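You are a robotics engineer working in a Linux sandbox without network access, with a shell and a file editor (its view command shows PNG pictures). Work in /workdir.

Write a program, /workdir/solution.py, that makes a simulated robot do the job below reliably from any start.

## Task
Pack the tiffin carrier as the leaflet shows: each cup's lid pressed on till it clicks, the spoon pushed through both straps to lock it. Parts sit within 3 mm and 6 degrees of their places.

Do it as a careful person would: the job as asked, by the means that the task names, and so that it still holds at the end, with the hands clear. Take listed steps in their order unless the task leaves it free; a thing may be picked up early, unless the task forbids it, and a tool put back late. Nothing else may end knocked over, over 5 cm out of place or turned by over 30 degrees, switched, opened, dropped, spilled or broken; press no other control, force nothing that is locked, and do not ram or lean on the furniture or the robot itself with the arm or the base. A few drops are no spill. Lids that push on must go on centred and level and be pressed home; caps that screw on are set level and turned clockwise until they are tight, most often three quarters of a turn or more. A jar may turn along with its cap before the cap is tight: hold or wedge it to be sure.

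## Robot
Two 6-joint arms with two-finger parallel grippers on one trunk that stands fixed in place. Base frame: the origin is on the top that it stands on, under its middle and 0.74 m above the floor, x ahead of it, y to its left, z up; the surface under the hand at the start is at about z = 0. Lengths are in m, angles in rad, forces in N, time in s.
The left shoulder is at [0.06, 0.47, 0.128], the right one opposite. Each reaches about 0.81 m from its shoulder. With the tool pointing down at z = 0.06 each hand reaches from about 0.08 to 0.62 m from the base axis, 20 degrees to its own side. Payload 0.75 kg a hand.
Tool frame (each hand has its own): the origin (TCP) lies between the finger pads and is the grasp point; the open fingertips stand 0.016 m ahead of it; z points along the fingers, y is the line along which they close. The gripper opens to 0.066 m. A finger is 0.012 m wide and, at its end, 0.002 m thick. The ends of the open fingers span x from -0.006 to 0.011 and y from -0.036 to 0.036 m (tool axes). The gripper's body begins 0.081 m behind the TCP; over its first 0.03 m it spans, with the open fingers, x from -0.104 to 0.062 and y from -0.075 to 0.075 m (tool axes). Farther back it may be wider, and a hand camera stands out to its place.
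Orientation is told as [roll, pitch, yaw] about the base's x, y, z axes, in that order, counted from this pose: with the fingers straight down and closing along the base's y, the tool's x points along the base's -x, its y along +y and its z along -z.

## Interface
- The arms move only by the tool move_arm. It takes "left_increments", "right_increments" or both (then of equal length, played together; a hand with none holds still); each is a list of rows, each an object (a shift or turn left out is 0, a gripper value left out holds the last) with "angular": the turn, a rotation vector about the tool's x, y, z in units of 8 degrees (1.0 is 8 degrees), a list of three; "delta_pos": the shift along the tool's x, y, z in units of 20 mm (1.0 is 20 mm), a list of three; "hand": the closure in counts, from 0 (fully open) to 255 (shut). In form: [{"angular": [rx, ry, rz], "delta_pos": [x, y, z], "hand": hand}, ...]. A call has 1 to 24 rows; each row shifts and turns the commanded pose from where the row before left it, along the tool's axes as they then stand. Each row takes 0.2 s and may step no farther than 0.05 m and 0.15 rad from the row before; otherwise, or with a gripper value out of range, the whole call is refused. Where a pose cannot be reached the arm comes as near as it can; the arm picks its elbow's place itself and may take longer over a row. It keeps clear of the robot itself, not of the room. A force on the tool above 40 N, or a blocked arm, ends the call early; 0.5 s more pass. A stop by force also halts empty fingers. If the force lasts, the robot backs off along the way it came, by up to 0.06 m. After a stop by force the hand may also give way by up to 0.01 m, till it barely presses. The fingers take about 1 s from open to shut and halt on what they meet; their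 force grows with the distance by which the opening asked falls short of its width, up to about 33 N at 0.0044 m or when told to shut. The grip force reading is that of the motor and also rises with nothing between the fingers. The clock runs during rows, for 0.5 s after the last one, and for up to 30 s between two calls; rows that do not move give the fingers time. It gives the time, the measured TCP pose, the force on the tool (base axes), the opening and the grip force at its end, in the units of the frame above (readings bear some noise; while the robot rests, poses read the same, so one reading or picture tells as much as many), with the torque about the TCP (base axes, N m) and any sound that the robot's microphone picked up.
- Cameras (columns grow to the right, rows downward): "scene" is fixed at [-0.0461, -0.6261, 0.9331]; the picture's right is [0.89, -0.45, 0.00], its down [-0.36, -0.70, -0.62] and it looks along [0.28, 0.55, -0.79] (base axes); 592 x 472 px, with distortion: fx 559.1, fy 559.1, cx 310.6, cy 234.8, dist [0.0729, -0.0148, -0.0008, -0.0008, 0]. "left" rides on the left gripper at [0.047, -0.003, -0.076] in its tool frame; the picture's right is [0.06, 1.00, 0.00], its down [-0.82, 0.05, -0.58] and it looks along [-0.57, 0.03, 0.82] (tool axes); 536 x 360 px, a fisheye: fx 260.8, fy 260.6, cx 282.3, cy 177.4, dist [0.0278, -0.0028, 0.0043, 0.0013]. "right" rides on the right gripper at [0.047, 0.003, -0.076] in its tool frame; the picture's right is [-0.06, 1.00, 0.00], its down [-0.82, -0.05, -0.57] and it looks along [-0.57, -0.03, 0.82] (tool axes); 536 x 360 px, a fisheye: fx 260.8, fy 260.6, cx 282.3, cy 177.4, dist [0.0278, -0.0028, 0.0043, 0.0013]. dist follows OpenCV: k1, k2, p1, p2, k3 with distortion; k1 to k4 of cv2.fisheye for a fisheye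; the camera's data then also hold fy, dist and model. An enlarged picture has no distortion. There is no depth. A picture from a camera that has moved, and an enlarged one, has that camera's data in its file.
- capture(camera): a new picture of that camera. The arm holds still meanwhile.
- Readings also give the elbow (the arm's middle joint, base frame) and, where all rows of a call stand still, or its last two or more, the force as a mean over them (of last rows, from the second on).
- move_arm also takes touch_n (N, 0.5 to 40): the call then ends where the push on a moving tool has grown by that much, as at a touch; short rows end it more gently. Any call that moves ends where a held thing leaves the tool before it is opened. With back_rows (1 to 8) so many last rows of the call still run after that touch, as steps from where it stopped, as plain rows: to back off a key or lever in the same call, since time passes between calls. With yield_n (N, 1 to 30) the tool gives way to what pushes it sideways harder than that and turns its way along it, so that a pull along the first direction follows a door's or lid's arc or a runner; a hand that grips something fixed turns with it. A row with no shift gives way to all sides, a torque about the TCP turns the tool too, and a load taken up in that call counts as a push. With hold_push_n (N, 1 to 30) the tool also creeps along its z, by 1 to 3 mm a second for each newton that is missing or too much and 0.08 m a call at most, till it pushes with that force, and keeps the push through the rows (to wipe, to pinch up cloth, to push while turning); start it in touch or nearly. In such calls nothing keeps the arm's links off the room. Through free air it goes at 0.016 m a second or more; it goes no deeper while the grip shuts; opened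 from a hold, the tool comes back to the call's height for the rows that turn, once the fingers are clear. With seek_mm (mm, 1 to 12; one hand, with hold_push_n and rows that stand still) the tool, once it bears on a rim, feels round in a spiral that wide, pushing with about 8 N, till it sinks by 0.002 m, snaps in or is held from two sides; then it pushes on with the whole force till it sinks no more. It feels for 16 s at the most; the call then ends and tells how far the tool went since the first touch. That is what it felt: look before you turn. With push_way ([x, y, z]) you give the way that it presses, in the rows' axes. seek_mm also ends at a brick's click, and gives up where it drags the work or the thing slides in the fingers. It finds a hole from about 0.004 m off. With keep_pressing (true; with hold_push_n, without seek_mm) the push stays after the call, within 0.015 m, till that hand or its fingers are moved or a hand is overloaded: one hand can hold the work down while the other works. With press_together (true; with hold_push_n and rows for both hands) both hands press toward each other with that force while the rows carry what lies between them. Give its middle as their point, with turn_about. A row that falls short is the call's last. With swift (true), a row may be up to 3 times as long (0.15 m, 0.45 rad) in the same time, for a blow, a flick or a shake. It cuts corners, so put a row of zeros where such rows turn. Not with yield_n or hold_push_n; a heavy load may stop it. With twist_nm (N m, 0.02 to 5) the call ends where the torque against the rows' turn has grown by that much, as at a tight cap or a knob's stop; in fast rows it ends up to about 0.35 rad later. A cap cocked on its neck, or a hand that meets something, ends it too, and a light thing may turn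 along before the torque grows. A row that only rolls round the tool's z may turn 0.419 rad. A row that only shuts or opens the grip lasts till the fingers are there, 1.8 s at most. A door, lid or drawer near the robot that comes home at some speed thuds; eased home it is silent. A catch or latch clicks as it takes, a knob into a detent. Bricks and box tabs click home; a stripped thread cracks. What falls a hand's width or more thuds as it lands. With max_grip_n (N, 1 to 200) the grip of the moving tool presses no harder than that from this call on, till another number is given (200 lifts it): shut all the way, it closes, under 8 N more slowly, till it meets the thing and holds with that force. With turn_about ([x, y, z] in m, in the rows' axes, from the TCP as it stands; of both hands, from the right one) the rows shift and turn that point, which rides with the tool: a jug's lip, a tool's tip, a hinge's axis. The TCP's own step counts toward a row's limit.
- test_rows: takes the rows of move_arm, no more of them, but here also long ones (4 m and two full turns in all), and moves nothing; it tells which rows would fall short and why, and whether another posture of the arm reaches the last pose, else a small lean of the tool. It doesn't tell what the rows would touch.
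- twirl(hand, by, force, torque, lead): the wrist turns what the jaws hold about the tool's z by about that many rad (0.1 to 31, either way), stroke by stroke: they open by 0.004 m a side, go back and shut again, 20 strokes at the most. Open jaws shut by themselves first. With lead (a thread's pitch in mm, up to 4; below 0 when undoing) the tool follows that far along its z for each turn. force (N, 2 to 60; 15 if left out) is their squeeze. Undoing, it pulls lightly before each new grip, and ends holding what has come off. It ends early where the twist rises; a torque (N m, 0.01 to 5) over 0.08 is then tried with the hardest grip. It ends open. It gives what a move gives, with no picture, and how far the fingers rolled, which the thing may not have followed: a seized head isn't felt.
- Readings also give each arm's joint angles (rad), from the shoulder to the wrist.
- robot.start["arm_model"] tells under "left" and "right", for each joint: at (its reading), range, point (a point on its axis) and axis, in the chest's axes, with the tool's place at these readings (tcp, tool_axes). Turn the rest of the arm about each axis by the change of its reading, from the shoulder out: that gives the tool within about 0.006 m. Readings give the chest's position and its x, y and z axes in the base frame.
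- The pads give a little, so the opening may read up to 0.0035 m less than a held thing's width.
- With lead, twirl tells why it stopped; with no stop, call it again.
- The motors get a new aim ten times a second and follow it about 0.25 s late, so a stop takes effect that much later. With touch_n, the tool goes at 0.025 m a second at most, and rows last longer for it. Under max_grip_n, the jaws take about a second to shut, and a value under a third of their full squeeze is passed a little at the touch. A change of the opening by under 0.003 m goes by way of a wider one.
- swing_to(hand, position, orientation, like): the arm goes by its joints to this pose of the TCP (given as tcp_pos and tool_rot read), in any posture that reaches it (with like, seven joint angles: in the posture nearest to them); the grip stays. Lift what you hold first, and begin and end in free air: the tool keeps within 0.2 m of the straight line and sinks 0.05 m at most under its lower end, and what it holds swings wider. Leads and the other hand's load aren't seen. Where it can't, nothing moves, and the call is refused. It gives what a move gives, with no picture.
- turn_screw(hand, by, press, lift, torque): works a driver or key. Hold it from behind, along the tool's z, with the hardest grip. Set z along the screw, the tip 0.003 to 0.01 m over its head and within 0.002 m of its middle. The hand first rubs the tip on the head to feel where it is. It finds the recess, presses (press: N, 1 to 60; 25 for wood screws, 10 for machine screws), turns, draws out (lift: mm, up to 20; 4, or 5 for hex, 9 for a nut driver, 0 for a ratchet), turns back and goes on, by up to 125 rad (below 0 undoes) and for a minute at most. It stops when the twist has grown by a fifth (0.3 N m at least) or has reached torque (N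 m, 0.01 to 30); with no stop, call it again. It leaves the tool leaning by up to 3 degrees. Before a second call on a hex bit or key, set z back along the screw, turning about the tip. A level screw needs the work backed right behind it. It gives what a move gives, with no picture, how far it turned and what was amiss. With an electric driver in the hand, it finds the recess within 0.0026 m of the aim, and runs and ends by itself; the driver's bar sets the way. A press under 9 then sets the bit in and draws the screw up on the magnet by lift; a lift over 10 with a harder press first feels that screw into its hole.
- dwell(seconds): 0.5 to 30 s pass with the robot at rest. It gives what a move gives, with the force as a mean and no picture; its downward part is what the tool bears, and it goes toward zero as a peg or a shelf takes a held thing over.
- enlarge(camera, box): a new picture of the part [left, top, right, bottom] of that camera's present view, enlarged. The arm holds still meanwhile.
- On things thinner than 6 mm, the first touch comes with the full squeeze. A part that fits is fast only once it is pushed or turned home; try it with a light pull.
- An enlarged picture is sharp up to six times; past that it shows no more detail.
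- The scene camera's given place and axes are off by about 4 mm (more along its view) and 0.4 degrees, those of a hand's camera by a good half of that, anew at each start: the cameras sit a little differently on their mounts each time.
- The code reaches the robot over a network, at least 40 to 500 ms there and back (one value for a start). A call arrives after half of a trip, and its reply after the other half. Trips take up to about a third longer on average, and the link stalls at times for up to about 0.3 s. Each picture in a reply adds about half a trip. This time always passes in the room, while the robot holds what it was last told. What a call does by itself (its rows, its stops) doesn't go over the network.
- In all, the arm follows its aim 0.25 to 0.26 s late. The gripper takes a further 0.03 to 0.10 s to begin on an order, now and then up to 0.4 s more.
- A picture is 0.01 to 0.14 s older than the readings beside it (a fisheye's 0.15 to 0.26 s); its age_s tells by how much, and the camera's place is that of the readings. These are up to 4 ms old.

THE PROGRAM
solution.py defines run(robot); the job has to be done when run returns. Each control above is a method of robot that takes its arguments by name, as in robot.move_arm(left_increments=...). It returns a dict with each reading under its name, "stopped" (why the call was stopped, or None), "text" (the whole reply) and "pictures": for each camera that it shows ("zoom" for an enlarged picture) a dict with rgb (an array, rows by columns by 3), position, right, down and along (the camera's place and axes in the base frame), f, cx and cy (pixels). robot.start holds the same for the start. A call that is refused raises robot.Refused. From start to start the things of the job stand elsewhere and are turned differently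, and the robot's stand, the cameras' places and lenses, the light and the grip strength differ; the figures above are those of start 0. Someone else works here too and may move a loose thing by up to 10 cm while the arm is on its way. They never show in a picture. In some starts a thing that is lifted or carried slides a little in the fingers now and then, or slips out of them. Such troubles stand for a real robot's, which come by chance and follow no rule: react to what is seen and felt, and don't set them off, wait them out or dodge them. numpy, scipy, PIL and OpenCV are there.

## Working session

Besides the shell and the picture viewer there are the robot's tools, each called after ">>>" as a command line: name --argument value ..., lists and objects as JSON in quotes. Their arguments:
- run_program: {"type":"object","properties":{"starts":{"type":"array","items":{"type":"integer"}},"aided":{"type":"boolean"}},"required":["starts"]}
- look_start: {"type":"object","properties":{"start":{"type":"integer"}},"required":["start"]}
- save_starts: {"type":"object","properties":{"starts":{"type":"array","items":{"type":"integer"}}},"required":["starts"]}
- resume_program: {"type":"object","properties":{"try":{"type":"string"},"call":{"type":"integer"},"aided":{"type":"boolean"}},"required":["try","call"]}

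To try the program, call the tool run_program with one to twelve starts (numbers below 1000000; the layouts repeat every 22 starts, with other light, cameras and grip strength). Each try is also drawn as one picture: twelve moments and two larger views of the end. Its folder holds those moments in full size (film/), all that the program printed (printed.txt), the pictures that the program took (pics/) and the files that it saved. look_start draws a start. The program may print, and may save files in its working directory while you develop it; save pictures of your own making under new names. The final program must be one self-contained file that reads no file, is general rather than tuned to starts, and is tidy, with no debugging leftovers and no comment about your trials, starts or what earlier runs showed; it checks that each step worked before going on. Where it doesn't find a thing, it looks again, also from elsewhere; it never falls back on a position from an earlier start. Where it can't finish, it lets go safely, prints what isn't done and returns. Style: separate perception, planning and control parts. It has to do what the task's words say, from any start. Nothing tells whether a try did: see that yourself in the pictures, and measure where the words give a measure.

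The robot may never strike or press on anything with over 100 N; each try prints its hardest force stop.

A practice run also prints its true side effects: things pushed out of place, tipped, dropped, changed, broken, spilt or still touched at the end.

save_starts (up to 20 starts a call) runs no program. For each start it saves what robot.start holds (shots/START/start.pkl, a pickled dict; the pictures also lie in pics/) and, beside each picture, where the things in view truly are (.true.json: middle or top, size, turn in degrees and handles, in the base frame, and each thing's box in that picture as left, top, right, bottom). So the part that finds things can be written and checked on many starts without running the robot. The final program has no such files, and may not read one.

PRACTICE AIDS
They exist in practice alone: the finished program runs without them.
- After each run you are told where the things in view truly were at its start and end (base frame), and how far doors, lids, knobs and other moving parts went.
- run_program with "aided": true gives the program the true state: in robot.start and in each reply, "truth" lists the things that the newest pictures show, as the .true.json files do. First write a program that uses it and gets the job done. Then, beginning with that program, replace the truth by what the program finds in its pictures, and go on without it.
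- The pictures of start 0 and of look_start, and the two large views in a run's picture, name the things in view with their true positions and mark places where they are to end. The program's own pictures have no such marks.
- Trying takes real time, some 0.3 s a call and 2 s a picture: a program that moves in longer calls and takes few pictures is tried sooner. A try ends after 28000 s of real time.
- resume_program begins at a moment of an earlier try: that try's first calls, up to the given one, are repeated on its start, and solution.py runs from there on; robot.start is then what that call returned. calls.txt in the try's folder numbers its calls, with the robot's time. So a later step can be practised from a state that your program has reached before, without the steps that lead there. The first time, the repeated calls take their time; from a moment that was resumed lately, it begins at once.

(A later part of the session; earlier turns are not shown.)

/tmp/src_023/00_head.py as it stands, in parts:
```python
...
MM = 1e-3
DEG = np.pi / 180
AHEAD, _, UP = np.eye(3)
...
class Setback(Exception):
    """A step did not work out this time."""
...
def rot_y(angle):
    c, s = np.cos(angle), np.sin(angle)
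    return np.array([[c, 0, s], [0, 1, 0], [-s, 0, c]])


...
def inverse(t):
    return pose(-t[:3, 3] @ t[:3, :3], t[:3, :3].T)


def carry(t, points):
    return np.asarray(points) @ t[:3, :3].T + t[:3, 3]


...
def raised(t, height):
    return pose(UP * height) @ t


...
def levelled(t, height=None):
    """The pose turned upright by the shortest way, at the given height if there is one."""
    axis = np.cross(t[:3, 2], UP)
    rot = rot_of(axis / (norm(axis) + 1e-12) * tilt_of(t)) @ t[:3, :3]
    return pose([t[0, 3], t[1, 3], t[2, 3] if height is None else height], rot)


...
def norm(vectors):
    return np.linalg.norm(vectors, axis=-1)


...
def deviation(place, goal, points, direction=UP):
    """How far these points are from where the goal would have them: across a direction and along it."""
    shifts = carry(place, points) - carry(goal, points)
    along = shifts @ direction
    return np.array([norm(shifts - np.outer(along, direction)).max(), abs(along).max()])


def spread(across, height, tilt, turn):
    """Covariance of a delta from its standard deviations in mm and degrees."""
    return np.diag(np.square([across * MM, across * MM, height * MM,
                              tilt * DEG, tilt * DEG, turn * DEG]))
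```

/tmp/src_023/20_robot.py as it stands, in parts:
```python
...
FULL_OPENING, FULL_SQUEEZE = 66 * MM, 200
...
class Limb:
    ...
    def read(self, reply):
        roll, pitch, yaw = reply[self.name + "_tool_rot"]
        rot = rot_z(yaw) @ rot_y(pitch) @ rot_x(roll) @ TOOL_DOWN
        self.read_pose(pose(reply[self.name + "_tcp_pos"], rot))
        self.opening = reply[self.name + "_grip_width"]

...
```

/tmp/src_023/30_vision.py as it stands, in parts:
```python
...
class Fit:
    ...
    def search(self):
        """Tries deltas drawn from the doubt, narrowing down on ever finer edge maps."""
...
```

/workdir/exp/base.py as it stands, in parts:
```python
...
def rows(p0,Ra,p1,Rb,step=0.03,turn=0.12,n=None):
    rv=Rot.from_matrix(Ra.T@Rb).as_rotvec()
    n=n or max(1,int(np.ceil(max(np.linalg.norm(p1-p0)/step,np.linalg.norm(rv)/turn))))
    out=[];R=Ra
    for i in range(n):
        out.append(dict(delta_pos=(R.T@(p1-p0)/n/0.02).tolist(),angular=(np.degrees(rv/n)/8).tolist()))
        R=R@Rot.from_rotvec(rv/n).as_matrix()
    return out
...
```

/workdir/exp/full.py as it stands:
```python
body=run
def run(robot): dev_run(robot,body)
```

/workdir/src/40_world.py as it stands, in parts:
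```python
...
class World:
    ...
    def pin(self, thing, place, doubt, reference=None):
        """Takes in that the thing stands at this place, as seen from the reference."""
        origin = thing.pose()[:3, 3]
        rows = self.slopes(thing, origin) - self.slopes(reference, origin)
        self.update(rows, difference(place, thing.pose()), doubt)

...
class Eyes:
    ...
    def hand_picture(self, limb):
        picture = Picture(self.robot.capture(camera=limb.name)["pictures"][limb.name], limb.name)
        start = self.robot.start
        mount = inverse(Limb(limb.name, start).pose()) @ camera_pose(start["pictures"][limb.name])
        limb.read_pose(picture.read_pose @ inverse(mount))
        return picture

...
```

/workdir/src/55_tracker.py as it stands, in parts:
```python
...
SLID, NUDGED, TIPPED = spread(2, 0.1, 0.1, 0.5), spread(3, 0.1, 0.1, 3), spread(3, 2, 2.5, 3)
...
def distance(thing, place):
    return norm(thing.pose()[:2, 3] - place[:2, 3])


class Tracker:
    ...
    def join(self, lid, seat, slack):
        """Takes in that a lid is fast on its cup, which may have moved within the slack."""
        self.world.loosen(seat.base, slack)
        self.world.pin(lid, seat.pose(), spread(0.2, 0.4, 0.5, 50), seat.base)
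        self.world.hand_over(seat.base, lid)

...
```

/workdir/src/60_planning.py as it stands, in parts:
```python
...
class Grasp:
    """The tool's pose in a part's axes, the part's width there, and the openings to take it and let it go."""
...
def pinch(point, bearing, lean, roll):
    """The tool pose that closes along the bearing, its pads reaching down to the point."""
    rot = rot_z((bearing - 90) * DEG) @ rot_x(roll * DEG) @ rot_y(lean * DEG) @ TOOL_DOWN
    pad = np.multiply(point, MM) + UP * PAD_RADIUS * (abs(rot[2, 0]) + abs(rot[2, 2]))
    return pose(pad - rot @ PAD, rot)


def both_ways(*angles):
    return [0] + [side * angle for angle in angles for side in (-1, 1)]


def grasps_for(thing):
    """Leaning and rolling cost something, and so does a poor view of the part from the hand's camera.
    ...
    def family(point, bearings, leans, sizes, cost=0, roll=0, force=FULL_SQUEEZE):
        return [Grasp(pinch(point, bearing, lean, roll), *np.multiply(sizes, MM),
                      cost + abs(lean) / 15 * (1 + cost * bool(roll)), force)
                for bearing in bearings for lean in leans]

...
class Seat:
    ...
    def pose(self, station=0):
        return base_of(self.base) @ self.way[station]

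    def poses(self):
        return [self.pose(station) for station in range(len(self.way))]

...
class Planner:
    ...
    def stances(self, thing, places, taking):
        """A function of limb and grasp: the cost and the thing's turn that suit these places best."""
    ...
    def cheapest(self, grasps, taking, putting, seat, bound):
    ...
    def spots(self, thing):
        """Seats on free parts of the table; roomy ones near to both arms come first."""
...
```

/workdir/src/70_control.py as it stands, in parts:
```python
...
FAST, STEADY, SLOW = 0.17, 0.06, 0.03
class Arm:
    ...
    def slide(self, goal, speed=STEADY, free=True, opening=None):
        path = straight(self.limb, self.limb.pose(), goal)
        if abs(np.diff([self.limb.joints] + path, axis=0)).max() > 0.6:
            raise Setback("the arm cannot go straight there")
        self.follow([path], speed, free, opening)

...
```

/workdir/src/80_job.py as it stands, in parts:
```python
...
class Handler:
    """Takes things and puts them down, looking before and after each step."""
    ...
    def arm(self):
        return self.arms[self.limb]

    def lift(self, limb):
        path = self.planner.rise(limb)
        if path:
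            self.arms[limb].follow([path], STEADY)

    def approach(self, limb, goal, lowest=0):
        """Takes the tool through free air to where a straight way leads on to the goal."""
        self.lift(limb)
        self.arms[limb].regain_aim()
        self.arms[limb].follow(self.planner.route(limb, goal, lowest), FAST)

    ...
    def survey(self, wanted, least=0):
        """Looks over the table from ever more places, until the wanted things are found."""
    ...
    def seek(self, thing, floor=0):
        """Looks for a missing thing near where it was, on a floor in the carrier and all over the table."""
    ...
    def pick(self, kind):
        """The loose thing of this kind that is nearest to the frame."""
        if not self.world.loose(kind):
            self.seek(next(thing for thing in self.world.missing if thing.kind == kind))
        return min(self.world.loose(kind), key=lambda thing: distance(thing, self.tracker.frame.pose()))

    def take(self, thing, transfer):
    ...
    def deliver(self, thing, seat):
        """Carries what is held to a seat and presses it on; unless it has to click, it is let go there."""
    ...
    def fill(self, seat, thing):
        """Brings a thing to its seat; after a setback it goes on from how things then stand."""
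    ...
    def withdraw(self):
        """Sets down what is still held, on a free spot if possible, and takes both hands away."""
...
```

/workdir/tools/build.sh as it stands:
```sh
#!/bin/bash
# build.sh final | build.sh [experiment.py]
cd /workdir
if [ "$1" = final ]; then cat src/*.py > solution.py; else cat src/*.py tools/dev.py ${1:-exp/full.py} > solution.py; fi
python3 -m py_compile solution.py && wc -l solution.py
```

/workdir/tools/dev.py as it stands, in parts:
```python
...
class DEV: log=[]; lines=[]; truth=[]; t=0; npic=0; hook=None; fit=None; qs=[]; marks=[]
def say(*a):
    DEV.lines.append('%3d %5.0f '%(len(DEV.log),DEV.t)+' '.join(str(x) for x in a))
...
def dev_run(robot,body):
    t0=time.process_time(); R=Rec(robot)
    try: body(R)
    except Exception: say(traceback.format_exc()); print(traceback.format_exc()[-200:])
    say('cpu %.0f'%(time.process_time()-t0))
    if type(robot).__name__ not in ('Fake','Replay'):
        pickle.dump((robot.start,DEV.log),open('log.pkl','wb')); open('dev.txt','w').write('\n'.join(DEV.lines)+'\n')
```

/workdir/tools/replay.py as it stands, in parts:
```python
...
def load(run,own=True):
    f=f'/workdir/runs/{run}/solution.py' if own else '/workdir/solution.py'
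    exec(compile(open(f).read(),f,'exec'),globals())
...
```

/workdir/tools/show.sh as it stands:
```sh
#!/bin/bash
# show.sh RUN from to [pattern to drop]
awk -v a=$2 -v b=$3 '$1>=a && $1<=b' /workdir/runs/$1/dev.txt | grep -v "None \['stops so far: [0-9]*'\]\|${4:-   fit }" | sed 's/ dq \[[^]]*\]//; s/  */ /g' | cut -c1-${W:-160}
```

```bash
cd /workdir; cat > /tmp/e.py <<'EOF'
import sys; sys.path.insert(0,'tools'); from sub import sub
sub('10','''SHAPES = {
''','''SPOON_ON_TABLE, SPOON_ON_REST = pose(UP * 5 * MM, rot_y(-1.1 * DEG)), pose(UP * 16 * MM)
SHAPES = {
''')
sub('60','''    lying = pose(UP * 7.5 * MM, rot_y(-1.35 * DEG)) if thing.kind == "spoon" else pose()
''','''    lying = raised(SPOON_ON_TABLE, MM) if thing.kind == "spoon" else pose()
''')
sub('55','''            raise Setback("it is not where it was")

    def check_lugs''','''            raise Setback("it is not where it was")
        for lying in (SPOON_ON_TABLE, SPOON_ON_REST) if thing.kind == "spoon" else ():
            place = levelled(thing.pose(), 0) @ lying
            if deviation(thing.pose(), place, [0 * UP, 62 * MM * AHEAD])[1] < 5 * MM:
                self.world.pin(thing, place, spread(50, 0.7, 0.4, 50))

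    def check_lugs''')
sub('60','''    def family(point, bearings, leans, sizes, cost=0, roll=0, force=FULL_SQUEEZE):
        return [Grasp(pinch(point, bearing, lean, roll), *np.multiply(sizes, MM),
''','''    def family(point, bearings, leans, sizes, cost=0, roll=0, force=FULL_SQUEEZE):
        return [Grasp(pinch(point - deeper * abs(lean), bearing, lean, roll), *np.multiply(sizes, MM),
''')
sub('60','''    steep = np.array(both_ways(15, 28, 38, 45, 50, 54))
''','''    deeper = UP / 15 * (thing.kind == "spoon")
    steep = np.array(both_ways(15, 28, 38, 45, 50, 54))
''')
sub('80','''TIPPED if thing.kind == "spoon" else NUDGED)''','''spread(4, 8, 5, 4) if thing.kind == "spoon" else NUDGED)''')
EOF
python3 /tmp/e.py
cat > exp/s3.py <<'EOF'
def body(robot):
    h=Handler(robot); h.survey(list(h.world.missing),least=2)
    sp=h.pick('spoon'); P=h.planner; rng=np.random.default_rng(int(robot.start['pictures']['scene']['f']*1000))
    def G(lean,x,force): return Grasp(pinch((x,0,-8-abs(lean)/15),-90,lean,0),(13 if x>55 else 15 if x>41 else 10)*MM,32*MM,28*MM,0,force)
    def tru():
        t=[t for t in DEV.truth if t['name']=='locking spoon']
        if not t: return None
        t=t[0]; return np.r_[carry(inverse(h.limb.pose()),t['centre'])*1e3,t['tilt']]
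    try: h.fill(P.spots(sp)[0],sp)
    except (Setback,Unfinished) as e: print('NOT',e); return
    cfg=[(l,x,f) for l in (-38,-50) for x in (62,50,25) for f in (10,200)]
    for k in rng.permutation(len(cfg)):
        g=G(*cfg[k])
        try:
            if sp in h.world.missing: h.seek(sp)
            taking=P.stances(sp,[sp.pose()],True); tr=None
            for spot in P.spots(sp)[:200]:
                if distance(sp,spot.pose())>0.07:
                    t=P.cheapest([g],taking,P.stances(sp,spot.poses(),True),spot,25)
                    if t.limb and all(P.cheapest([G(l,62,10)],P.stances(sp,[spot.pose()],True),lambda *_:(0,None),spot,9).limb for l in (-38,-50)): tr=t; break
            if not tr: say('## cfg',cfg[k],'noplan'); continue
            g.width=12.5*MM
            h.take(sp,tr); w0=h.limb.opening
            h.lift(h.limb); h.eyes.hand_picture(h.limb); a=tru(); w1=h.limb.opening
            T=h.limb.pose()
            for i in range(2): h.arm.slide(raised(T,0.08),FAST); h.arm.slide(T,FAST)
            robot.dwell(seconds=15)
            h.eyes.hand_picture(h.limb); b=tru()
            say('## cfg',cfg[k],h.limb.name,'w %.1f %.1f %.1f'%(w0*1e3,w1*1e3,h.limb.opening*1e3),a,b)
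            h.deliver(sp,spot)
        except Setback as e:
            say('## cfg',cfg[k],'setback',e)
            if sp.bearer: h.withdraw()
        except Unfinished as e: say('## end',e); break
    h.withdraw()
def run(robot): dev_run(robot,body)
EOF
bash tools/build.sh exp/s3.py
```

```text
2404 solution.py
```

>>> run_program --starts '[110,111,137,145]' --aided true

```text
start 110: the program ran to its end; ended at 120 s after 61 calls; force stops 0; side effects: none; picture: runs/026_start110/film.png
truly, at the start (base frame, m): tiffin frame middle [0.367, 0.162, 0.102], turned -167.0 degrees; rice tier middle [0.141, 0.313, 0.031], turned -17.0 degrees; empty tier middle [0.326, 0.339, 0.031], turned -1.0 degrees; pickle cup middle [0.153, 0.007, 0.016], turned 91.0 degrees; pickle cup middle [0.082, -0.138, 0.016], turned -6.0 degrees; pickle cup middle [0.146, 0.118, 0.016], turned 99.0 degrees; empty tier middle [0.541, 0.535, 0.031], turned -83.0 degrees; chutney cup middle [0.437, 0.024, 0.016], turned -26.0 degrees; chutney cup middle [0.344, -0.158, 0.016], turned 4.0 degrees; chutney cup middle [0.408, -0.066, 0.016], turned -105.0 degrees; tiffin cover middle [0.317, 0.519, 0.025], turned -70.0 degrees; locking spoon middle [0.5, -0.152, 0.013], turned -90.0 degrees; cup lid middle [0.101, -0.257, 0.01], turned -63.0 degrees; cup lid middle [0.19, -0.112, 0.01], turned 3.0 degrees; cup lid middle [0.6, -0.248, 0.01], turned 70.0 degrees; cup lid middle [0.238, 0.009, 0.01], turned -177.0 degrees
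truly, at the end (base frame, m): tiffin frame middle [0.367, 0.162, 0.102], turned -167.0 degrees; rice tier middle [0.141, 0.313, 0.031], turned -17.0 degrees; empty tier middle [0.326, 0.339, 0.031], turned -1.0 degrees; pickle cup middle [0.153, 0.007, 0.016], turned 91.0 degrees; pickle cup middle [0.082, -0.138, 0.016], turned -6.0 degrees; pickle cup middle [0.146, 0.118, 0.016], turned 99.0 degrees; empty tier middle [0.541, 0.535, 0.031], turned -83.0 degrees; chutney cup middle [0.437, 0.024, 0.016], turned -26.0 degrees; chutney cup middle [0.344, -0.158, 0.016], turned 4.0 degrees; chutney cup middle [0.408, -0.066, 0.016], turned -105.0 degrees; tiffin cover middle [0.317, 0.519, 0.025], turned -70.0 degrees; locking spoon middle [0.096, 0.047, 0.002], turned -90.0 degrees; cup lid middle [0.101, -0.257, 0.01], turned -63.0 degrees; cup lid middle [0.19, -0.112, 0.01], turned 3.0 degrees; cup lid middle [0.6, -0.248, 0.01], turned 70.0 degrees; cup lid middle [0.238, 0.009, 0.01], turned -177.0 degrees

start 111: the program ran to its end; ended at 259 s after 126 calls; force stops 0; side effects: none; picture: runs/026_start111/film.png
truly, at the start (base frame, m): tiffin frame middle [0.363, 0.063, 0.102], turned -93.0 degrees; rice tier middle [0.089, 0.133, 0.031], turned 179.0 degrees; empty tier middle [0.383, 0.236, 0.031], turned -92.0 degrees; pickle cup middle [0.412, -0.071, 0.016], turned 112.0 degrees; pickle cup middle [0.271, -0.094, 0.016], turned -165.0 degrees; pickle cup middle [0.643, -0.293, 0.016], turned -34.0 degrees; empty tier middle [0.629, 0.401, 0.031], turned 155.0 degrees; chutney cup middle [0.23, 0.117, 0.016], turned 173.0 degrees; chutney cup middle [0.433, -0.172, 0.016], turned -175.0 degrees; chutney cup middle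 [0.516, 0.01, 0.016], turned 88.0 degrees; tiffin cover middle [0.164, 0.316, 0.025], turned 172.0 degrees; locking spoon middle [0.5, -0.253, 0.013], turned -90.0 degrees; cup lid middle [0.138, -0.23, 0.01], turned 130.0 degrees; cup lid middle [0.125, 0.011, 0.01], turned -156.0 degrees; cup lid middle [0.239, -0.248, 0.01], turned -88.0 degrees; cup lid middle [0.209, -0.374, 0.01], turned -105.0 degrees
truly, at the end (base frame, m): tiffin frame middle [0.363, 0.063, 0.102], turned -93.0 degrees; rice tier middle [0.089, 0.133, 0.031], turned 179.0 degrees; empty tier middle [0.383, 0.236, 0.031], turned -92.0 degrees; pickle cup middle [0.412, -0.071, 0.016], turned 112.0 degrees; pickle cup middle [0.28, -0.082, 0.016], turned -161.0 degrees; pickle cup middle [0.643, -0.293, 0.016], turned -34.0 degrees; empty tier middle [0.629, 0.401, 0.031], turned 155.0 degrees; chutney cup middle [0.23, 0.117, 0.016], turned 173.0 degrees; chutney cup middle [0.433, -0.172, 0.016], turned -175.0 degrees; chutney cup middle [0.516, 0.01, 0.016], turned 88.0 degrees; tiffin cover middle [0.164, 0.316, 0.025], turned 172.0 degrees; locking spoon middle [0.324, -0.178, 0.003], turned 149.0 degrees; cup lid middle [0.138, -0.23, 0.01], turned 130.0 degrees; cup lid middle [0.125, 0.011, 0.01], turned -156.0 degrees; cup lid middle [0.239, -0.248, 0.01], turned -88.0 degrees; cup lid middle [0.209, -0.374, 0.01], turned -105.0 degrees

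start 137: the program ran to its end; ended at 302 s after 164 calls; force stops 0; side effects: none; picture: runs/026_start137/film.png
truly, at the start (base frame, m): tiffin frame middle [0.375, 0.106, 0.102], turned -97.0 degrees; rice tier middle [0.167, 0.317, 0.031], turned -114.0 degrees; empty tier middle [0.382, 0.304, 0.031], turned -17.0 degrees; pickle cup middle [0.206, 0.104, 0.016], turned -53.0 degrees; pickle cup middle [0.106, 0.115, 0.016], turned -103.0 degrees; pickle cup middle [0.534, 0.104, 0.016], turned -138.0 degrees; empty tier middle [0.51, 0.534, 0.031], turned -2.0 degrees; chutney cup middle [0.136, -0.109, 0.016], turned 62.0 degrees; chutney cup middle [0.327, -0.078, 0.016], turned -171.0 degrees; chutney cup middle [0.536, -0.026, 0.016], turned -84.0 degrees; tiffin cover middle [0.246, 0.609, 0.025], turned 139.0 degrees; locking spoon middle [0.478, -0.214, 0.013], turned -104.0 degrees; cup lid middle [0.238, -0.147, 0.01], turned 97.0 degrees; cup lid middle [0.242, -0.001, 0.01], turned 79.0 degrees; cup lid middle [0.632, -0.122, 0.01], turned -93.0 degrees; cup lid middle [0.325, -0.2, 0.01], turned -98.0 degrees
truly, at the end (base frame, m): tiffin frame middle [0.375, 0.106, 0.102], turned -97.0 degrees; rice tier middle [0.167, 0.317, 0.031], turned -114.0 degrees; empty tier middle [0.382, 0.304, 0.031], turned -17.0 degrees; pickle cup middle [0.208, 0.106, 0.016], turned -53.0 degrees; pickle cup middle [0.106, 0.115, 0.016], turned -103.0 degrees; pickle cup middle [0.534, 0.104, 0.016], turned -138.0 degrees; empty tier middle [0.51, 0.534, 0.031], turned -2.0 degrees; chutney cup middle [0.136, -0.109, 0.016], turned 62.0 degrees; chutney cup middle [0.327, -0.078, 0.016], turned -171.0 degrees; chutney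 cup middle [0.536, -0.026, 0.016], turned -84.0 degrees; tiffin cover middle [0.246, 0.609, 0.025], turned 139.0 degrees; locking spoon middle [0.118, 0.008, 0.002], turned -112.0 degrees; cup lid middle [0.238, -0.147, 0.01], turned 97.0 degrees; cup lid middle [0.242, -0.001, 0.01], turned 79.0 degrees; cup lid middle [0.632, -0.122, 0.01], turned -93.0 degrees; cup lid middle [0.325, -0.2, 0.01], turned -98.0 degrees

start 145: the program ran to its end; ended at 288 s after 176 calls; force stops 0; side effects: none; picture: runs/026_start145/film.png
truly, at the start (base frame, m): tiffin frame middle [0.358, 0.153, 0.102], turned -99.0 degrees; rice tier middle [0.235, 0.341, 0.031], turned 158.0 degrees; empty tier middle [0.16, 0.142, 0.031], turned 74.0 degrees; pickle cup middle [0.282, -0.005, 0.016], turned -79.0 degrees; pickle cup middle [0.129, -0.021, 0.016], turned 164.0 degrees; pickle cup middle [0.533, 0.04, 0.016], turned -122.0 degrees; empty tier middle [0.464, 0.356, 0.031], turned -18.0 degrees; chutney cup middle [0.225, -0.282, 0.016], turned -154.0 degrees; chutney cup middle [0.352, -0.099, 0.016], turned 80.0 degrees; chutney cup middle [0.422, 0.009, 0.016], turned 103.0 degrees; tiffin cover middle [0.284, 0.539, 0.025], turned 15.0 degrees; locking spoon middle [0.508, -0.156, 0.013], turned -88.0 degrees; cup lid middle [0.407, -0.298, 0.01], turned -103.0 degrees; cup lid middle [0.251, -0.086, 0.01], turned 73.0 degrees; cup lid middle [0.399, -0.193, 0.01], turned -104.0 degrees; cup lid middle [0.125, -0.224, 0.01], turned 37.0 degrees
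truly, at the end (base frame, m): tiffin frame middle [0.441, 0.13, 0.102], turned -101.0 degrees; rice tier middle [0.235, 0.341, 0.031], turned 158.0 degrees; empty tier middle [0.16, 0.142, 0.031], turned 74.0 degrees; pickle cup middle [0.282, -0.005, 0.016], turned -79.0 degrees; pickle cup middle [0.129, -0.021, 0.016], turned 164.0 degrees; pickle cup middle [0.533, 0.04, 0.016], turned -122.0 degrees; empty tier middle [0.464, 0.356, 0.031], turned -18.0 degrees; chutney cup middle [0.225, -0.282, 0.016], turned -154.0 degrees; chutney cup middle [0.352, -0.099, 0.016], turned 80.0 degrees; chutney cup middle [0.422, 0.009, 0.016], turned 103.0 degrees; tiffin cover middle [0.284, 0.539, 0.025], turned 15.0 degrees; locking spoon middle [0.179, -0.033, 0.002], turned 60.0 degrees; cup lid middle [0.407, -0.298, 0.01], turned -103.0 degrees; cup lid middle [0.251, -0.086, 0.01], turned 73.0 degrees; cup lid middle [0.399, -0.193, 0.01], turned -104.0 degrees; cup lid middle [0.125, -0.224, 0.01], turned 37.0 degrees
spoon: the frame is not where it was
```

```bash
cd /workdir; grep -h '## ' runs/026*/dev.txt | grep -v noplan | cut -c1-170; grep -c noplan runs/026*/dev.txt; for r in 110 111 137 145; do grep -B4 'grip 0.0' runs/026_start$r/dev.txt | grep 'grip\|press' | cut -c1-120; done
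```

```text
 79   166 ## cfg (-38, 25, 10) left w 9.4 9.4 9.4 [-25.9  -4.1  41.6   1. ] [-25.9  -4.3  40.7   1. ]
117   238 ## cfg (-50, 62, 10) left w 11.9 11.9 11.9 [-42.9 -10.   73.9   1. ] [-43.2  -9.2  72.8   0. ]
121   248 ## cfg (-50, 62, 10) setback the arm stopped in row 14 (left hand): the held thing left the tool; the commanded pose is now the measured one
115   200 ## cfg (-38, 25, 200) right w 9.0 9.0 9.0 [-12.2   2.7  30.5   1. ] [-12.4   2.7  30.7   1. ]
155   277 ## cfg (-50, 62, 10) right w 12.0 11.8 11.8 [-36.1   0.8  67.1   1. ] [-36.7   1.2  67.5   1. ]
159   288 ## cfg (-50, 62, 10) setback the arm stopped in row 16 (right hand): the held thing left the tool; the commanded pose is now the measured one
runs/026_start110/dev.txt:12
runs/026_start111/dev.txt:10
runs/026_start137/dev.txt:10
runs/026_start145/dev.txt:12
 32    55   grip 0.0 -> 13.0 33.0
 30    54   grip 0.0 -> 12.8 29.5
 70   134   press [-0. -0. -2.] off [ 0.7  0.   0.7 -4.5 -2.9 -1.1] F [-4.0, 7.5, 8.1]
 71   137   grip 0.0 -> 9.4 13.5
108   207   press [-0. -0. -2.] off [ 0.7 -0.5  0.9 -4.3 -4.   1.7] F [-2.3, 6.2, 7.2]
109   210   grip 0.0 -> 11.9 8.9
 34    61   grip 0.0 -> 12.6 24.0
 68   115   press [-0. -0. -2.] off [ 0.5  0.8 -0.3  1.9 -1.1  0.1] F [-2.3, 5.8, 14.5]
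 69   117   grip 0.0 -> 12.9 23.6
 87   142   press [-0. -0. -2.] off [ 0.2  0.2 -0.5  1.6 -0.7  0.8] F [-1.4, 4.3, 12.8]
 88   144   grip 0.0 -> 12.9 23.4
106   170   press [-0. -0. -2.] off [-0.3  0.6  0.3  1.8 -2.4  6.6] F [-0.1, -2.0, 6.7]
107   171   grip 0.0 -> 9.0 24.3
146   247   press [-0. -0. -2.] off [ 0.6  0.5  0.5 -0.9 -2.6  0.5] F [-0.2, -1.8, 11.3]
147   250   grip 0.0 -> 12.0 8.6
122   176   grip 0.0 -> 12.4 32.9
163   252   press [-0. -0. -2.] off [-0.1 -0.1  1.1 -1.1 -1.9  2.4] F [-0.9, 3.2, 10.9]
164   253   grip 0.0 -> 12.7 33.0
```

```bash
cd /workdir; W=190 bash tools/show.sh 026_start111 108 126; echo; W=190 bash tools/show.sh 026_start137 146 164; echo;  W=190 bash tools/show.sh 026_start137 60 108 'fit\|see [^s]'
```

```text
108 207 press [-0. -0. -2.] off [ 0.7 -0.5 0.9 -4.3 -4. 1.7] F [-2.3, 6.2, 7.2]
109 210 grip 0.0 -> 11.9 8.9
110 212 mv l [174 -61 46] miss [ 0.3 0.1 -1. ] F [3.6, -6.3, -2.3]
112 215 mv l [174 -62 127] miss [-0.9 -0.8 1.4] F [0.4, -3.4, -0.8]
113 217 mv l [175 -60 45] miss [-0.2 0.8 -0.8] F [-1.5, 2.2, -2.4]
114 220 mv l [176 -62 126] miss [ 0.3 -0.5 0.4] F [5.0, -6.1, 0.2]
115 222 mv l [175 -61 46] miss [-0.7 0.1 -0.3] F [0.3, -1.3, -1.8]
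117 238 ## cfg (-50, 62, 10) left w 11.9 11.9 11.9 [-42.9 -10. 73.9 1. ] [-43.2 -9.2 72.8 0. ]
118 238 see spoon True n 78 q l95/l95 sur 2 [-1.2 -2.5 1.6] [-0.9 0.4 -0.5] err [13.3 7.4 1. ] yaw -0.6 tilt 0.2/0
121 248 !! move_arm stopped in row 14 (left hand): the held thing left the tool; the commanded pose is now the measured one ['heard: thud', 'stopped in row 14 (left hand): the held thing lef
121 248 ** SETBACK the arm stopped in row 14 (left hand): the held thing left the tool; the commanded pose is now the measured one
121 248 ## cfg (-50, 62, 10) setback the arm stopped in row 14 (left hand): the held thing left the tool; the commanded pose is now the measured one
121 248 ** SETBACK it has slipped out of the fingers
124 257 mv l [300 469 311] miss [-0.3 -0.7 0.5] F [5.5, -1.3, 5.8]
126 257 ## cfg (-38, 62, 200) noplan
126 257 ## cfg (-50, 50, 200) noplan
126 257 ## cfg (-38, 62, 10) noplan
126 257 ## cfg (-50, 25, 200) noplan
126 257 ## cfg (-38, 50, 200) noplan
126 257 ## cfg (-38, 25, 200) noplan
126 257 ## cfg (-38, 50, 10) noplan
126 257 ## cfg (-50, 25, 10) noplan
126 257 ## cfg (-50, 62, 200) noplan
126 257 cpu 35

146 247 press [-0. -0. -2.] off [ 0.6 0.5 0.5 -0.9 -2.6 0.5] F [-0.2, -1.8, 11.3]
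147 250 grip 0.0 -> 12.0 8.6
148 252 mv r [ 159 -197 77] miss [-0.8 -1.1 0. ] F [-2.7, 0.5, -2.0]
150 255 mv r [ 157 -198 156] miss [ 0.6 -0.6 -1.4] F [4.2, 1.6, -2.8]
151 257 mv r [ 156 -197 77] miss [-0.4 0.5 -0.9] F [2.7, 2.9, -1.7]
152 259 mv r [ 157 -198 156] miss [ 0. -0.9 -1.8] F [-0.3, 1.9, -3.3]
153 262 mv r [ 156 -198 79] miss [-0.4 -0.9 1.6] F [0.3, -0.2, -0.4]
155 277 ## cfg (-50, 62, 10) right w 12.0 11.8 11.8 [-36.1 0.8 67.1 1. ] [-36.7 1.2 67.5 1. ]
156 277 see spoon True n 80 q r89/r92 sur 2 [-2. 1.9 -0.3] [0.8 0.5 0.1] err [ 4.3 -1.3 2.3] yaw 0.3 tilt 1.2/1
159 288 !! move_arm stopped in row 16 (right hand): the held thing left the tool; the commanded pose is now the measured one ['heard: thud', 'stopped in row 16 (right hand): the held thing l
159 288 ** SETBACK the arm stopped in row 16 (right hand): the held thing left the tool; the commanded pose is now the measured one
159 288 ## cfg (-50, 62, 10) setback the arm stopped in row 16 (right hand): the held thing left the tool; the commanded pose is now the measured one
159 288 ** SETBACK it has slipped out of the fingers
162 301 mv r [ 60 -881 310] miss [-0.3 -0.7 -0.3] F [-0.3, -5.9, 2.3]
164 301 ## cfg (-38, 62, 200) noplan
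164 301 ## cfg (-50, 50, 10) noplan
164 301 ## cfg (-38, 50, 10) noplan
164 301 ## cfg (-50, 50, 200) noplan
164 301 ## cfg (-38, 25, 10) noplan
164 301 ## cfg (-38, 50, 200) noplan
164 301 ## cfg (-50, 62, 200) noplan
164 301 ## cfg (-38, 62, 10) noplan
164 301 ## cfg (-50, 25, 10) noplan
164 301 ## cfg (-50, 25, 200) noplan
164 301 cpu 45

 60 104 mv r [ 60 -104 100] miss [-1.1 1.1 -0.3] F [-0.8, 3.4, -0.8]
 61 105 grip 66.0 -> 65.7 0.1
 62 105 see spoon True n 143 q r94/r94 sur 1 [-0.1 -0.1 -0. ] [-0. 0. -0.1] err [3.1 0.5 1.5] yaw -0.9 tilt 1.1/1
 63 108 mv r [ 71 -92 44] miss [ 0.9 -0.6 -0.1] F [0.8, 0.1, -0.2]
 64 108 see spoon True n 211 q r95/r94 sur 1 [ 0. -0. -0.] [-0. 0. 0.] err [3.3 0.4 1.3] yaw -0.8 tilt 1.1/1
 65 111 mv r [ 71 -90 22] miss [0.9 1.5 1. ] F [-0.9, 2.9, -1.3]
 66 113 mv r [ 70 -90 17] miss [ 0.7 0.7 -0.2] F [1.1, -2.0, -2.5]
 67 114 mv r [ 70 -91 17] miss [ 0.5 0.4 -0.2] F [1.2, -1.8, -3.0]
 68 115 press [-0. -0. -2.] off [ 0.5 0.8 -0.3 1.9 -1.1 0.1] F [-2.3, 5.8, 14.5]
 69 117 grip 0.0 -> 12.9 23.6
 71 117 see spoon True n 205 q r92/r91 sur 1 [ 0.2 -1.5 -1.5] [-0.3 -0.3 0.3] err [ 3.1 -0.4 0.1] yaw -0.6 tilt 1.3/1
 71 117 AT spoon True [-1.5 -0.7 -1.3] [ 0.5 -0.1 0.4] tip [-67.6 213.2 2.2]
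 72 119 press [-0. -0. -2.] off [ 0.8 0.8 -1.6 -1.6 -6.8 6.9] F [-1.3, 8.0, 12.2]
 74 121 grip 28.0 -> 27.9 0.0
 75 124 mv r [ 71 -90 63] miss [-0.1 0.8 0.8] F [0.2, 6.6, -1.3]
 77 124 see spoon True n 189 53 q r93/r96/s83/s83 sur 1 3 [0.6 1.5 0.3] [0. 1.7 0.2] err [3.2 0.3 0.2] yaw -0.4 tilt 2.1/1
 77 124 AT spoon True [-2.7 -0.1 -1.2] [-1.1 -0.7 0.6] tip [-66.6 212.7 1.1]
 77 124 == plan spoon at [101. -38.] by right cost 7.1/1.0 w 13 lean -14 RELAY [100. -40.] cpu 2
 78 129 mv r [ 71 -90 114] miss [ 0.8 -0.4 0.1] F [-0.1, -1.3, -2.6]
 80 132 mv r [ 62 -105 100] miss [-0.6 0.9 -0.2] F [-1.6, 3.5, -2.1]
 81 134 grip 66.0 -> 65.9 0.1
 82 134 see spoon True n 143 q r91/r96 sur 2 [-0.1 -0.2 -0. ] [-0. 0. -0.1] err [3. 0.1 1.3] yaw -0.4 tilt 1.2/1
 83 137 mv r [ 71 -93 44] miss [-0.2 -1.2 -0.8] F [-1.1, -2.4, -4.2]
 84 137 see spoon True n 211 q r96/r96 sur 1 [-0. 0. -0.] [-0. 0. -0.] err [3.1 0.2 1.1] yaw -0.4 tilt 1.2/1
 85 139 mv r [ 72 -90 22] miss [0.7 1.1 1.2] F [1.5, 4.3, -1.6]
 86 141 mv r [ 72 -92 18] miss [ 0.7 -0.2 0.1] F [2.3, -4.8, -0.6]
 87 142 press [-0. -0. -2.] off [ 0.2 0.2 -0.5 1.6 -0.7 0.8] F [-1.4, 4.3, 12.8]
 88 144 grip 0.0 -> 12.9 23.4
 90 144 see spoon True n 201 q r95/r95 sur 1 [ 0.5 -1. -0.8] [-0.4 0.1 0.1] err [3. 0.1 0.7] yaw -0.4 tilt 1.6/1
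 90 144 AT spoon True [-2.4 -0.2 -0.7] [ 0.2 -0.5 0.6] tip [-66.8 212.7 1.9]
 91 146 press [-0. -0. -2.] off [ 2. 1.1 -0.5 -2.3 -8.3 -1.5] F [2.0, 6.6, 13.5]
 93 148 grip 28.0 -> 27.9 0.0
 94 150 mv r [ 70 -89 62] miss [-1.1 2. 0. ] F [-0.5, 9.5, 0.3]
 96 150 see spoon True n 191 q r93/r94 sur 1 [-0.4 0.3 -0.6] [-0.4 0.1 0.1] err [ 3.6 -0.6 0.7] yaw -0.2 tilt 1.3/1
 96 150 AT spoon True [-2.1 0.7 -0.7] [ 0.6 -0.1 -0.2] tip [-67.9 210.5 2.9]
 97 156 mv r [ 70 -88 113] miss [0. 0.9 0.3] F [-0.6, 2.6, -1.5]
 99 159 mv r [ 66 -99 101] miss [-0.1 1.3 1.3] F [-0.1, 1.5, -0.5]
100 161 grip 66.0 -> 65.8 0.1
101 161 see spoon True n 122 q r100/r100 sur 1 [-0.1 0. -0. ] [ 0. -0. -0.] err [ 3.3 -0.8 1.3] yaw -0.2 tilt 1.1/1
102 164 mv r [ 86 -65 44] miss [-1.1 -1. -0.2] F [0.1, -0.2, -1.0]
103 164 see spoon True n 194 q r99/r97 sur 1 [ 0. 0. -0.] [ 0. -0. -0.] err [ 3.3 -0.8 1.2] yaw -0.2 tilt 1.1/1
104 167 mv r [ 88 -65 19] miss [ 0.8 -0.9 -1.4] F [1.8, -3.6, -2.0]
105 168 mv r [ 86 -64 18] miss [-0.3 0.4 0.3] F [-3.5, 0.4, -0.5]
106 170 press [-0. -0. -2.] off [-0.3 0.6 0.3 1.8 -2.4 6.6] F [-0.1, -2.0, 6.7]
107 171 grip 0.0 -> 9.0 24.3
108 174 mv r [ 85 -63 108] miss [-0.8 0.3 -0.4] F [-1.1, 4.4, -0.2]
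```

```bash
cd /workdir; cat > exp/r22.py <<'EOF'
# what the hand was doing when a held thing left it
import pickle,glob,sys,re,numpy as np
np.set_printoptions(precision=2,suppress=True,linewidth=200)
for f in sorted(glob.glob('runs/0%s*/log.pkl'%sys.argv[1])):
    txt=open(f[:-7]+'dev.txt').read()
    if 'left the tool' not in txt: continue
    start,log=pickle.load(open(f,'rb')); L=txt.split('\n')
    for i,(n,kw,d) in enumerate(log):
        if d['stopped'] and 'left the tool' in d['stopped']:
            h='left' if 'left_increments' in kw else 'right'; rows=kw.get(h+'_increments')
            pl=[l for l in L if '== plan' in l and int(l.split()[0])<=i][-1]
            m=re.search(r'row (\d+)',d['stopped']); k=int(m[1]) if m else 0
            g=max(j for j in range(i) if any(r.get('hand')==255 for r in log[j][1].get(h+'_increments',[])))
            prev=[x for x in log[:i] if h+'_tcp_pos' in x[2]][-1][2]
            print(f[5:-8],i+1,' '.join(pl.split()[4:6]),re.search(r'lean \S+',pl)[0],'row',k,'/',len(rows or []),'w %.1f'%(prev[h+'_grip_width']*1e3),'F',prev[h+'_grasp_force'],'dt %.0f'%(d['time']-log[g][2]['time']),'moved',np.subtract(d[h+'_tcp_pos'],log[g][2][h+'_tcp_pos']),'rot',np.array(d[h+'_tool_rot']), 'rate %.2f %.2f'%(np.linalg.norm(rows[k-1].get('delta_pos',0))*.1,np.linalg.norm(rows[k-1].get('angular',0))*.7) if rows else '')
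EOF
python3 exp/r22.py '2[0-6]'
```

```text
021_start73 36 rice tier lean -0 row 8 / 8 w 3.4 F 33.3 dt 2 moved [0.   0.   0.04] rot [ 0.04 -0.03 -0.23] rate 0.03 0.07
021_start73 519 empty tier lean -0 row 9 / 14 w 3.0 F 32.8 dt 6 moved [ 0.  -0.   0.2] rot [-0.03  0.05 -1.6 ] rate 0.08 0.14
023_start94 242 pickle cup lean -24 row 9 / 9 w 3.1 F 32.7 dt 3 moved [-0.   -0.    0.06] rot [-0.06 -0.39 -1.  ] rate 0.07 0.12
023_start94 438 empty tier lean 0 row 1 / 6 w 0.0 F 26.4 dt 5 moved [ 0.   -0.    0.04] rot [-0.05  0.01 -0.14] rate 0.06 0.10
023_start96 73 rice tier lean -0 row 9 / 11 w 4.3 F 33.2 dt 35 moved [-0.   -0.32  0.19] rot [ 0.21 -0.01 -0.95] rate 0.00 0.05
023_start99 453 spoon at lean -50 row 5 / 8 w 11.2 F 32.6 dt 2 moved [0.   0.   0.03] rot [ 0.37 -0.94  1.07] rate 0.04 0.01
023_start99 488 spoon at lean -51 row 4 / 8 w 12.2 F 9.8 dt 1 moved [-0.    0.    0.02] rot [ 0.47 -0.93  0.99] rate 0.04 0.01
024_start116 296 pickle cup lean -24 row 8 / 8 w 3.3 F 31.7 dt 2 moved [-0.   -0.    0.04] rot [-0.05 -0.38 -0.76] rate 0.09 0.14
024_start116 311 pickle cup lean -24 row 9 / 15 w 3.3 F 32.2 dt 6 moved [-0.01  0.01  0.22] rot [-0.17 -0.61 -0.71] rate 0.13 0.41
024_start117 565 chutney cup lean -12 row 9 / 9 w 3.0 F 32.9 dt 3 moved [ 0.   -0.    0.06] rot [ 0.02 -0.18 -2.13] rate 0.06 0.11
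024_start117 581 chutney cup lean -12 row 9 / 21 w 3.2 F 32.7 dt 7 moved [0.   0.01 0.23] rot [ 0.03 -0.31 -1.31] rate 0.11 0.27
024_start118 543 chutney cup lean 16 row 4 / 11 w 2.0 F 29.3 dt 1 moved [-0.   -0.    0.02] rot [0.23 0.27 1.23] rate 0.05 0.00
024_start121 294 spoon at lean -44 row 13 / 13 w 10.0 F 27.1 dt 58 moved [-0.12  0.02  0.18] rot [-0.02 -0.77  0.04] rate 0.02 0.05
024_start127 773 chutney cup lean -0 row 8 / 8 w 3.2 F 33.2 dt 2 moved [0.   0.   0.04] rot [ 0.04  0.01 -1.36] rate 0.06 0.14
025_start140 674 spoon at lean -38 row 7 / 11 w 11.8 F 24.9 dt 9 moved [ 0.1  -0.09  0.1 ] rot [ 0.01 -0.46  0.72] rate 0.04 0.02
025_start140 687 spoon at lean -38 row 7 / 9 w 11.2 F 24.9 dt 2 moved [ 0.   -0.    0.04] rot [-0.04 -0.6   0.8 ] rate 0.02 0.00
025_start140 707 spoon at lean -37 row 10 / 11 w 10.4 F 25.0 dt 6 moved [-0.03 -0.03  0.14] rot [-0.07 -0.56  0.75] rate 0.00 0.00
025_start140 829 cover at lean 0 row 10 / 15 w 8.1 F 25.1 dt 10 moved [ 0.24 -0.36  0.22] rot [ 0.01 -0.03  0.82] rate 0.17 0.15
025_start144 742 spoon at lean -28 row 1 / 1 w 32.0 F 0.0 dt 20 moved [-0.    0.01  0.  ] rot [-0.01 -0.59  1.65] rate 0.00 0.00
025_start144 795 spoon at lean -26 row 14 / 14 w 10.4 F 33.0 dt 12 moved [-0.28  0.03  0.18] rot [ 0.16 -0.46  0.  ] rate 0.04 0.10
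025_start146 841 cover at lean -0 row 9 / 14 w 8.2 F 25.0 dt 6 moved [0.   0.   0.21] rot [0.   0.   0.26] rate 0.06 0.03
025_start147 758 cover at lean 0 row 10 / 14 w 8.2 F 32.9 dt 6 moved [ 0.   -0.    0.22] rot [ 0.02 -0.02 -0.  ] rate 0.13 0.07
025_start153 225 pickle cup lean -24 row 12 / 19 w 3.5 F 21.7 dt 7 moved [-0.02  0.    0.24] rot [-0.05 -0.38 -0.86] rate 0.06 0.55
026_start111 121 spoon at lean 0 row 14 / 14 w 11.9 F 7.8 dt 37 moved [ 0.06 -0.04  0.24] rot [-0.04 -0.81 -0.52] rate 0.06 0.10
026_start137 159 spoon at lean -14 row 16 / 16 w 11.8 F 9.8 dt 38 moved [-0.11  0.09  0.26] rot [ 0.13 -0.81  0.93] rate 0.02 0.06
```

```bash
cd /workdir; cat > exp/s3.py <<'EOF'
def body(robot):
    h=Handler(robot); h.survey(list(h.world.missing),least=2)
    sp=h.pick('spoon'); P=h.planner; rng=np.random.default_rng(int(robot.start['pictures']['scene']['f']*1000))
    def G(lean,x,force): return Grasp(pinch((x,0,-8-abs(lean)/15),-90,lean,0),(32 if x>90 else 13 if x>55 else 15 if x>41 else 10)*MM,(50 if x>90 else 32)*MM,(46 if x>90 else 28)*MM,0,force)
    def good():
        out=[]; S=P.spots(sp)
        for k in rng.permutation(len(S)):
            spot=S[k]
            if distance(sp,spot.pose())>0.06 and all(P.cheapest([G(l,x,10)],P.stances(sp,[spot.pose()],True),lambda *_:(0,None),spot,12).limb for l,x in ((-50,96),(-38,25),(-15,96))): yield spot
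    def plan(gs):
        taking=P.stances(sp,[sp.pose()],True)
        if not P.cheapest(gs,taking,lambda *_:(0,None),None,30).limb: return
        for spot in good():
            t=P.cheapest(gs,taking,P.stances(sp,spot.poses(),True),spot,40)
            if t.limb: return t
    cfg=[(-45,x,f) for x in (96,62,48,25) for f in (10,200)]+[(-15,96,200),(-28,62,200)]
    for k in rng.permutation(len(cfg)):
        g=G(*cfg[k])
        try:
            if sp in h.world.missing: h.seek(sp)
            tr=plan([g])
            if not tr:
                tr=plan(grasps_for(sp)[:40])
                if not tr: say('## noplan'); break
                h.take(sp,tr); h.deliver(sp,tr.seat); tr=plan([g])
            if not tr: say('## cfg',cfg[k],'noplan'); continue
            h.take(sp,tr); w0=h.limb.opening
            t0=[t['tilt'] for t in DEV.truth if t['name']=='locking spoon']
            say('## cfg',cfg[k],h.limb.name,'w %.1f'%(w0*1e3),t0)
            h.lift(h.limb); T=h.limb.pose()
            for i in range(2):
                h.approach(h.limb,tr.seat.pose(2)@inverse(sp.local),0.2); h.approach(h.limb,T,0.2)
            h.eyes.hand_picture(h.limb)
            say('##     held w %.1f'%(h.limb.opening*1e3),[t['tilt'] for t in DEV.truth if t['name']=='locking spoon'])
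            h.deliver(sp,tr.seat)
        except Setback as e:
            say('##     setback',e)
            if sp.bearer: h.withdraw()
        except Unfinished as e: say('## end',e); break
    h.withdraw()
def run(robot): dev_run(robot,body)
EOF
bash tools/build.sh exp/s3.py
```

```text
2409 solution.py
```

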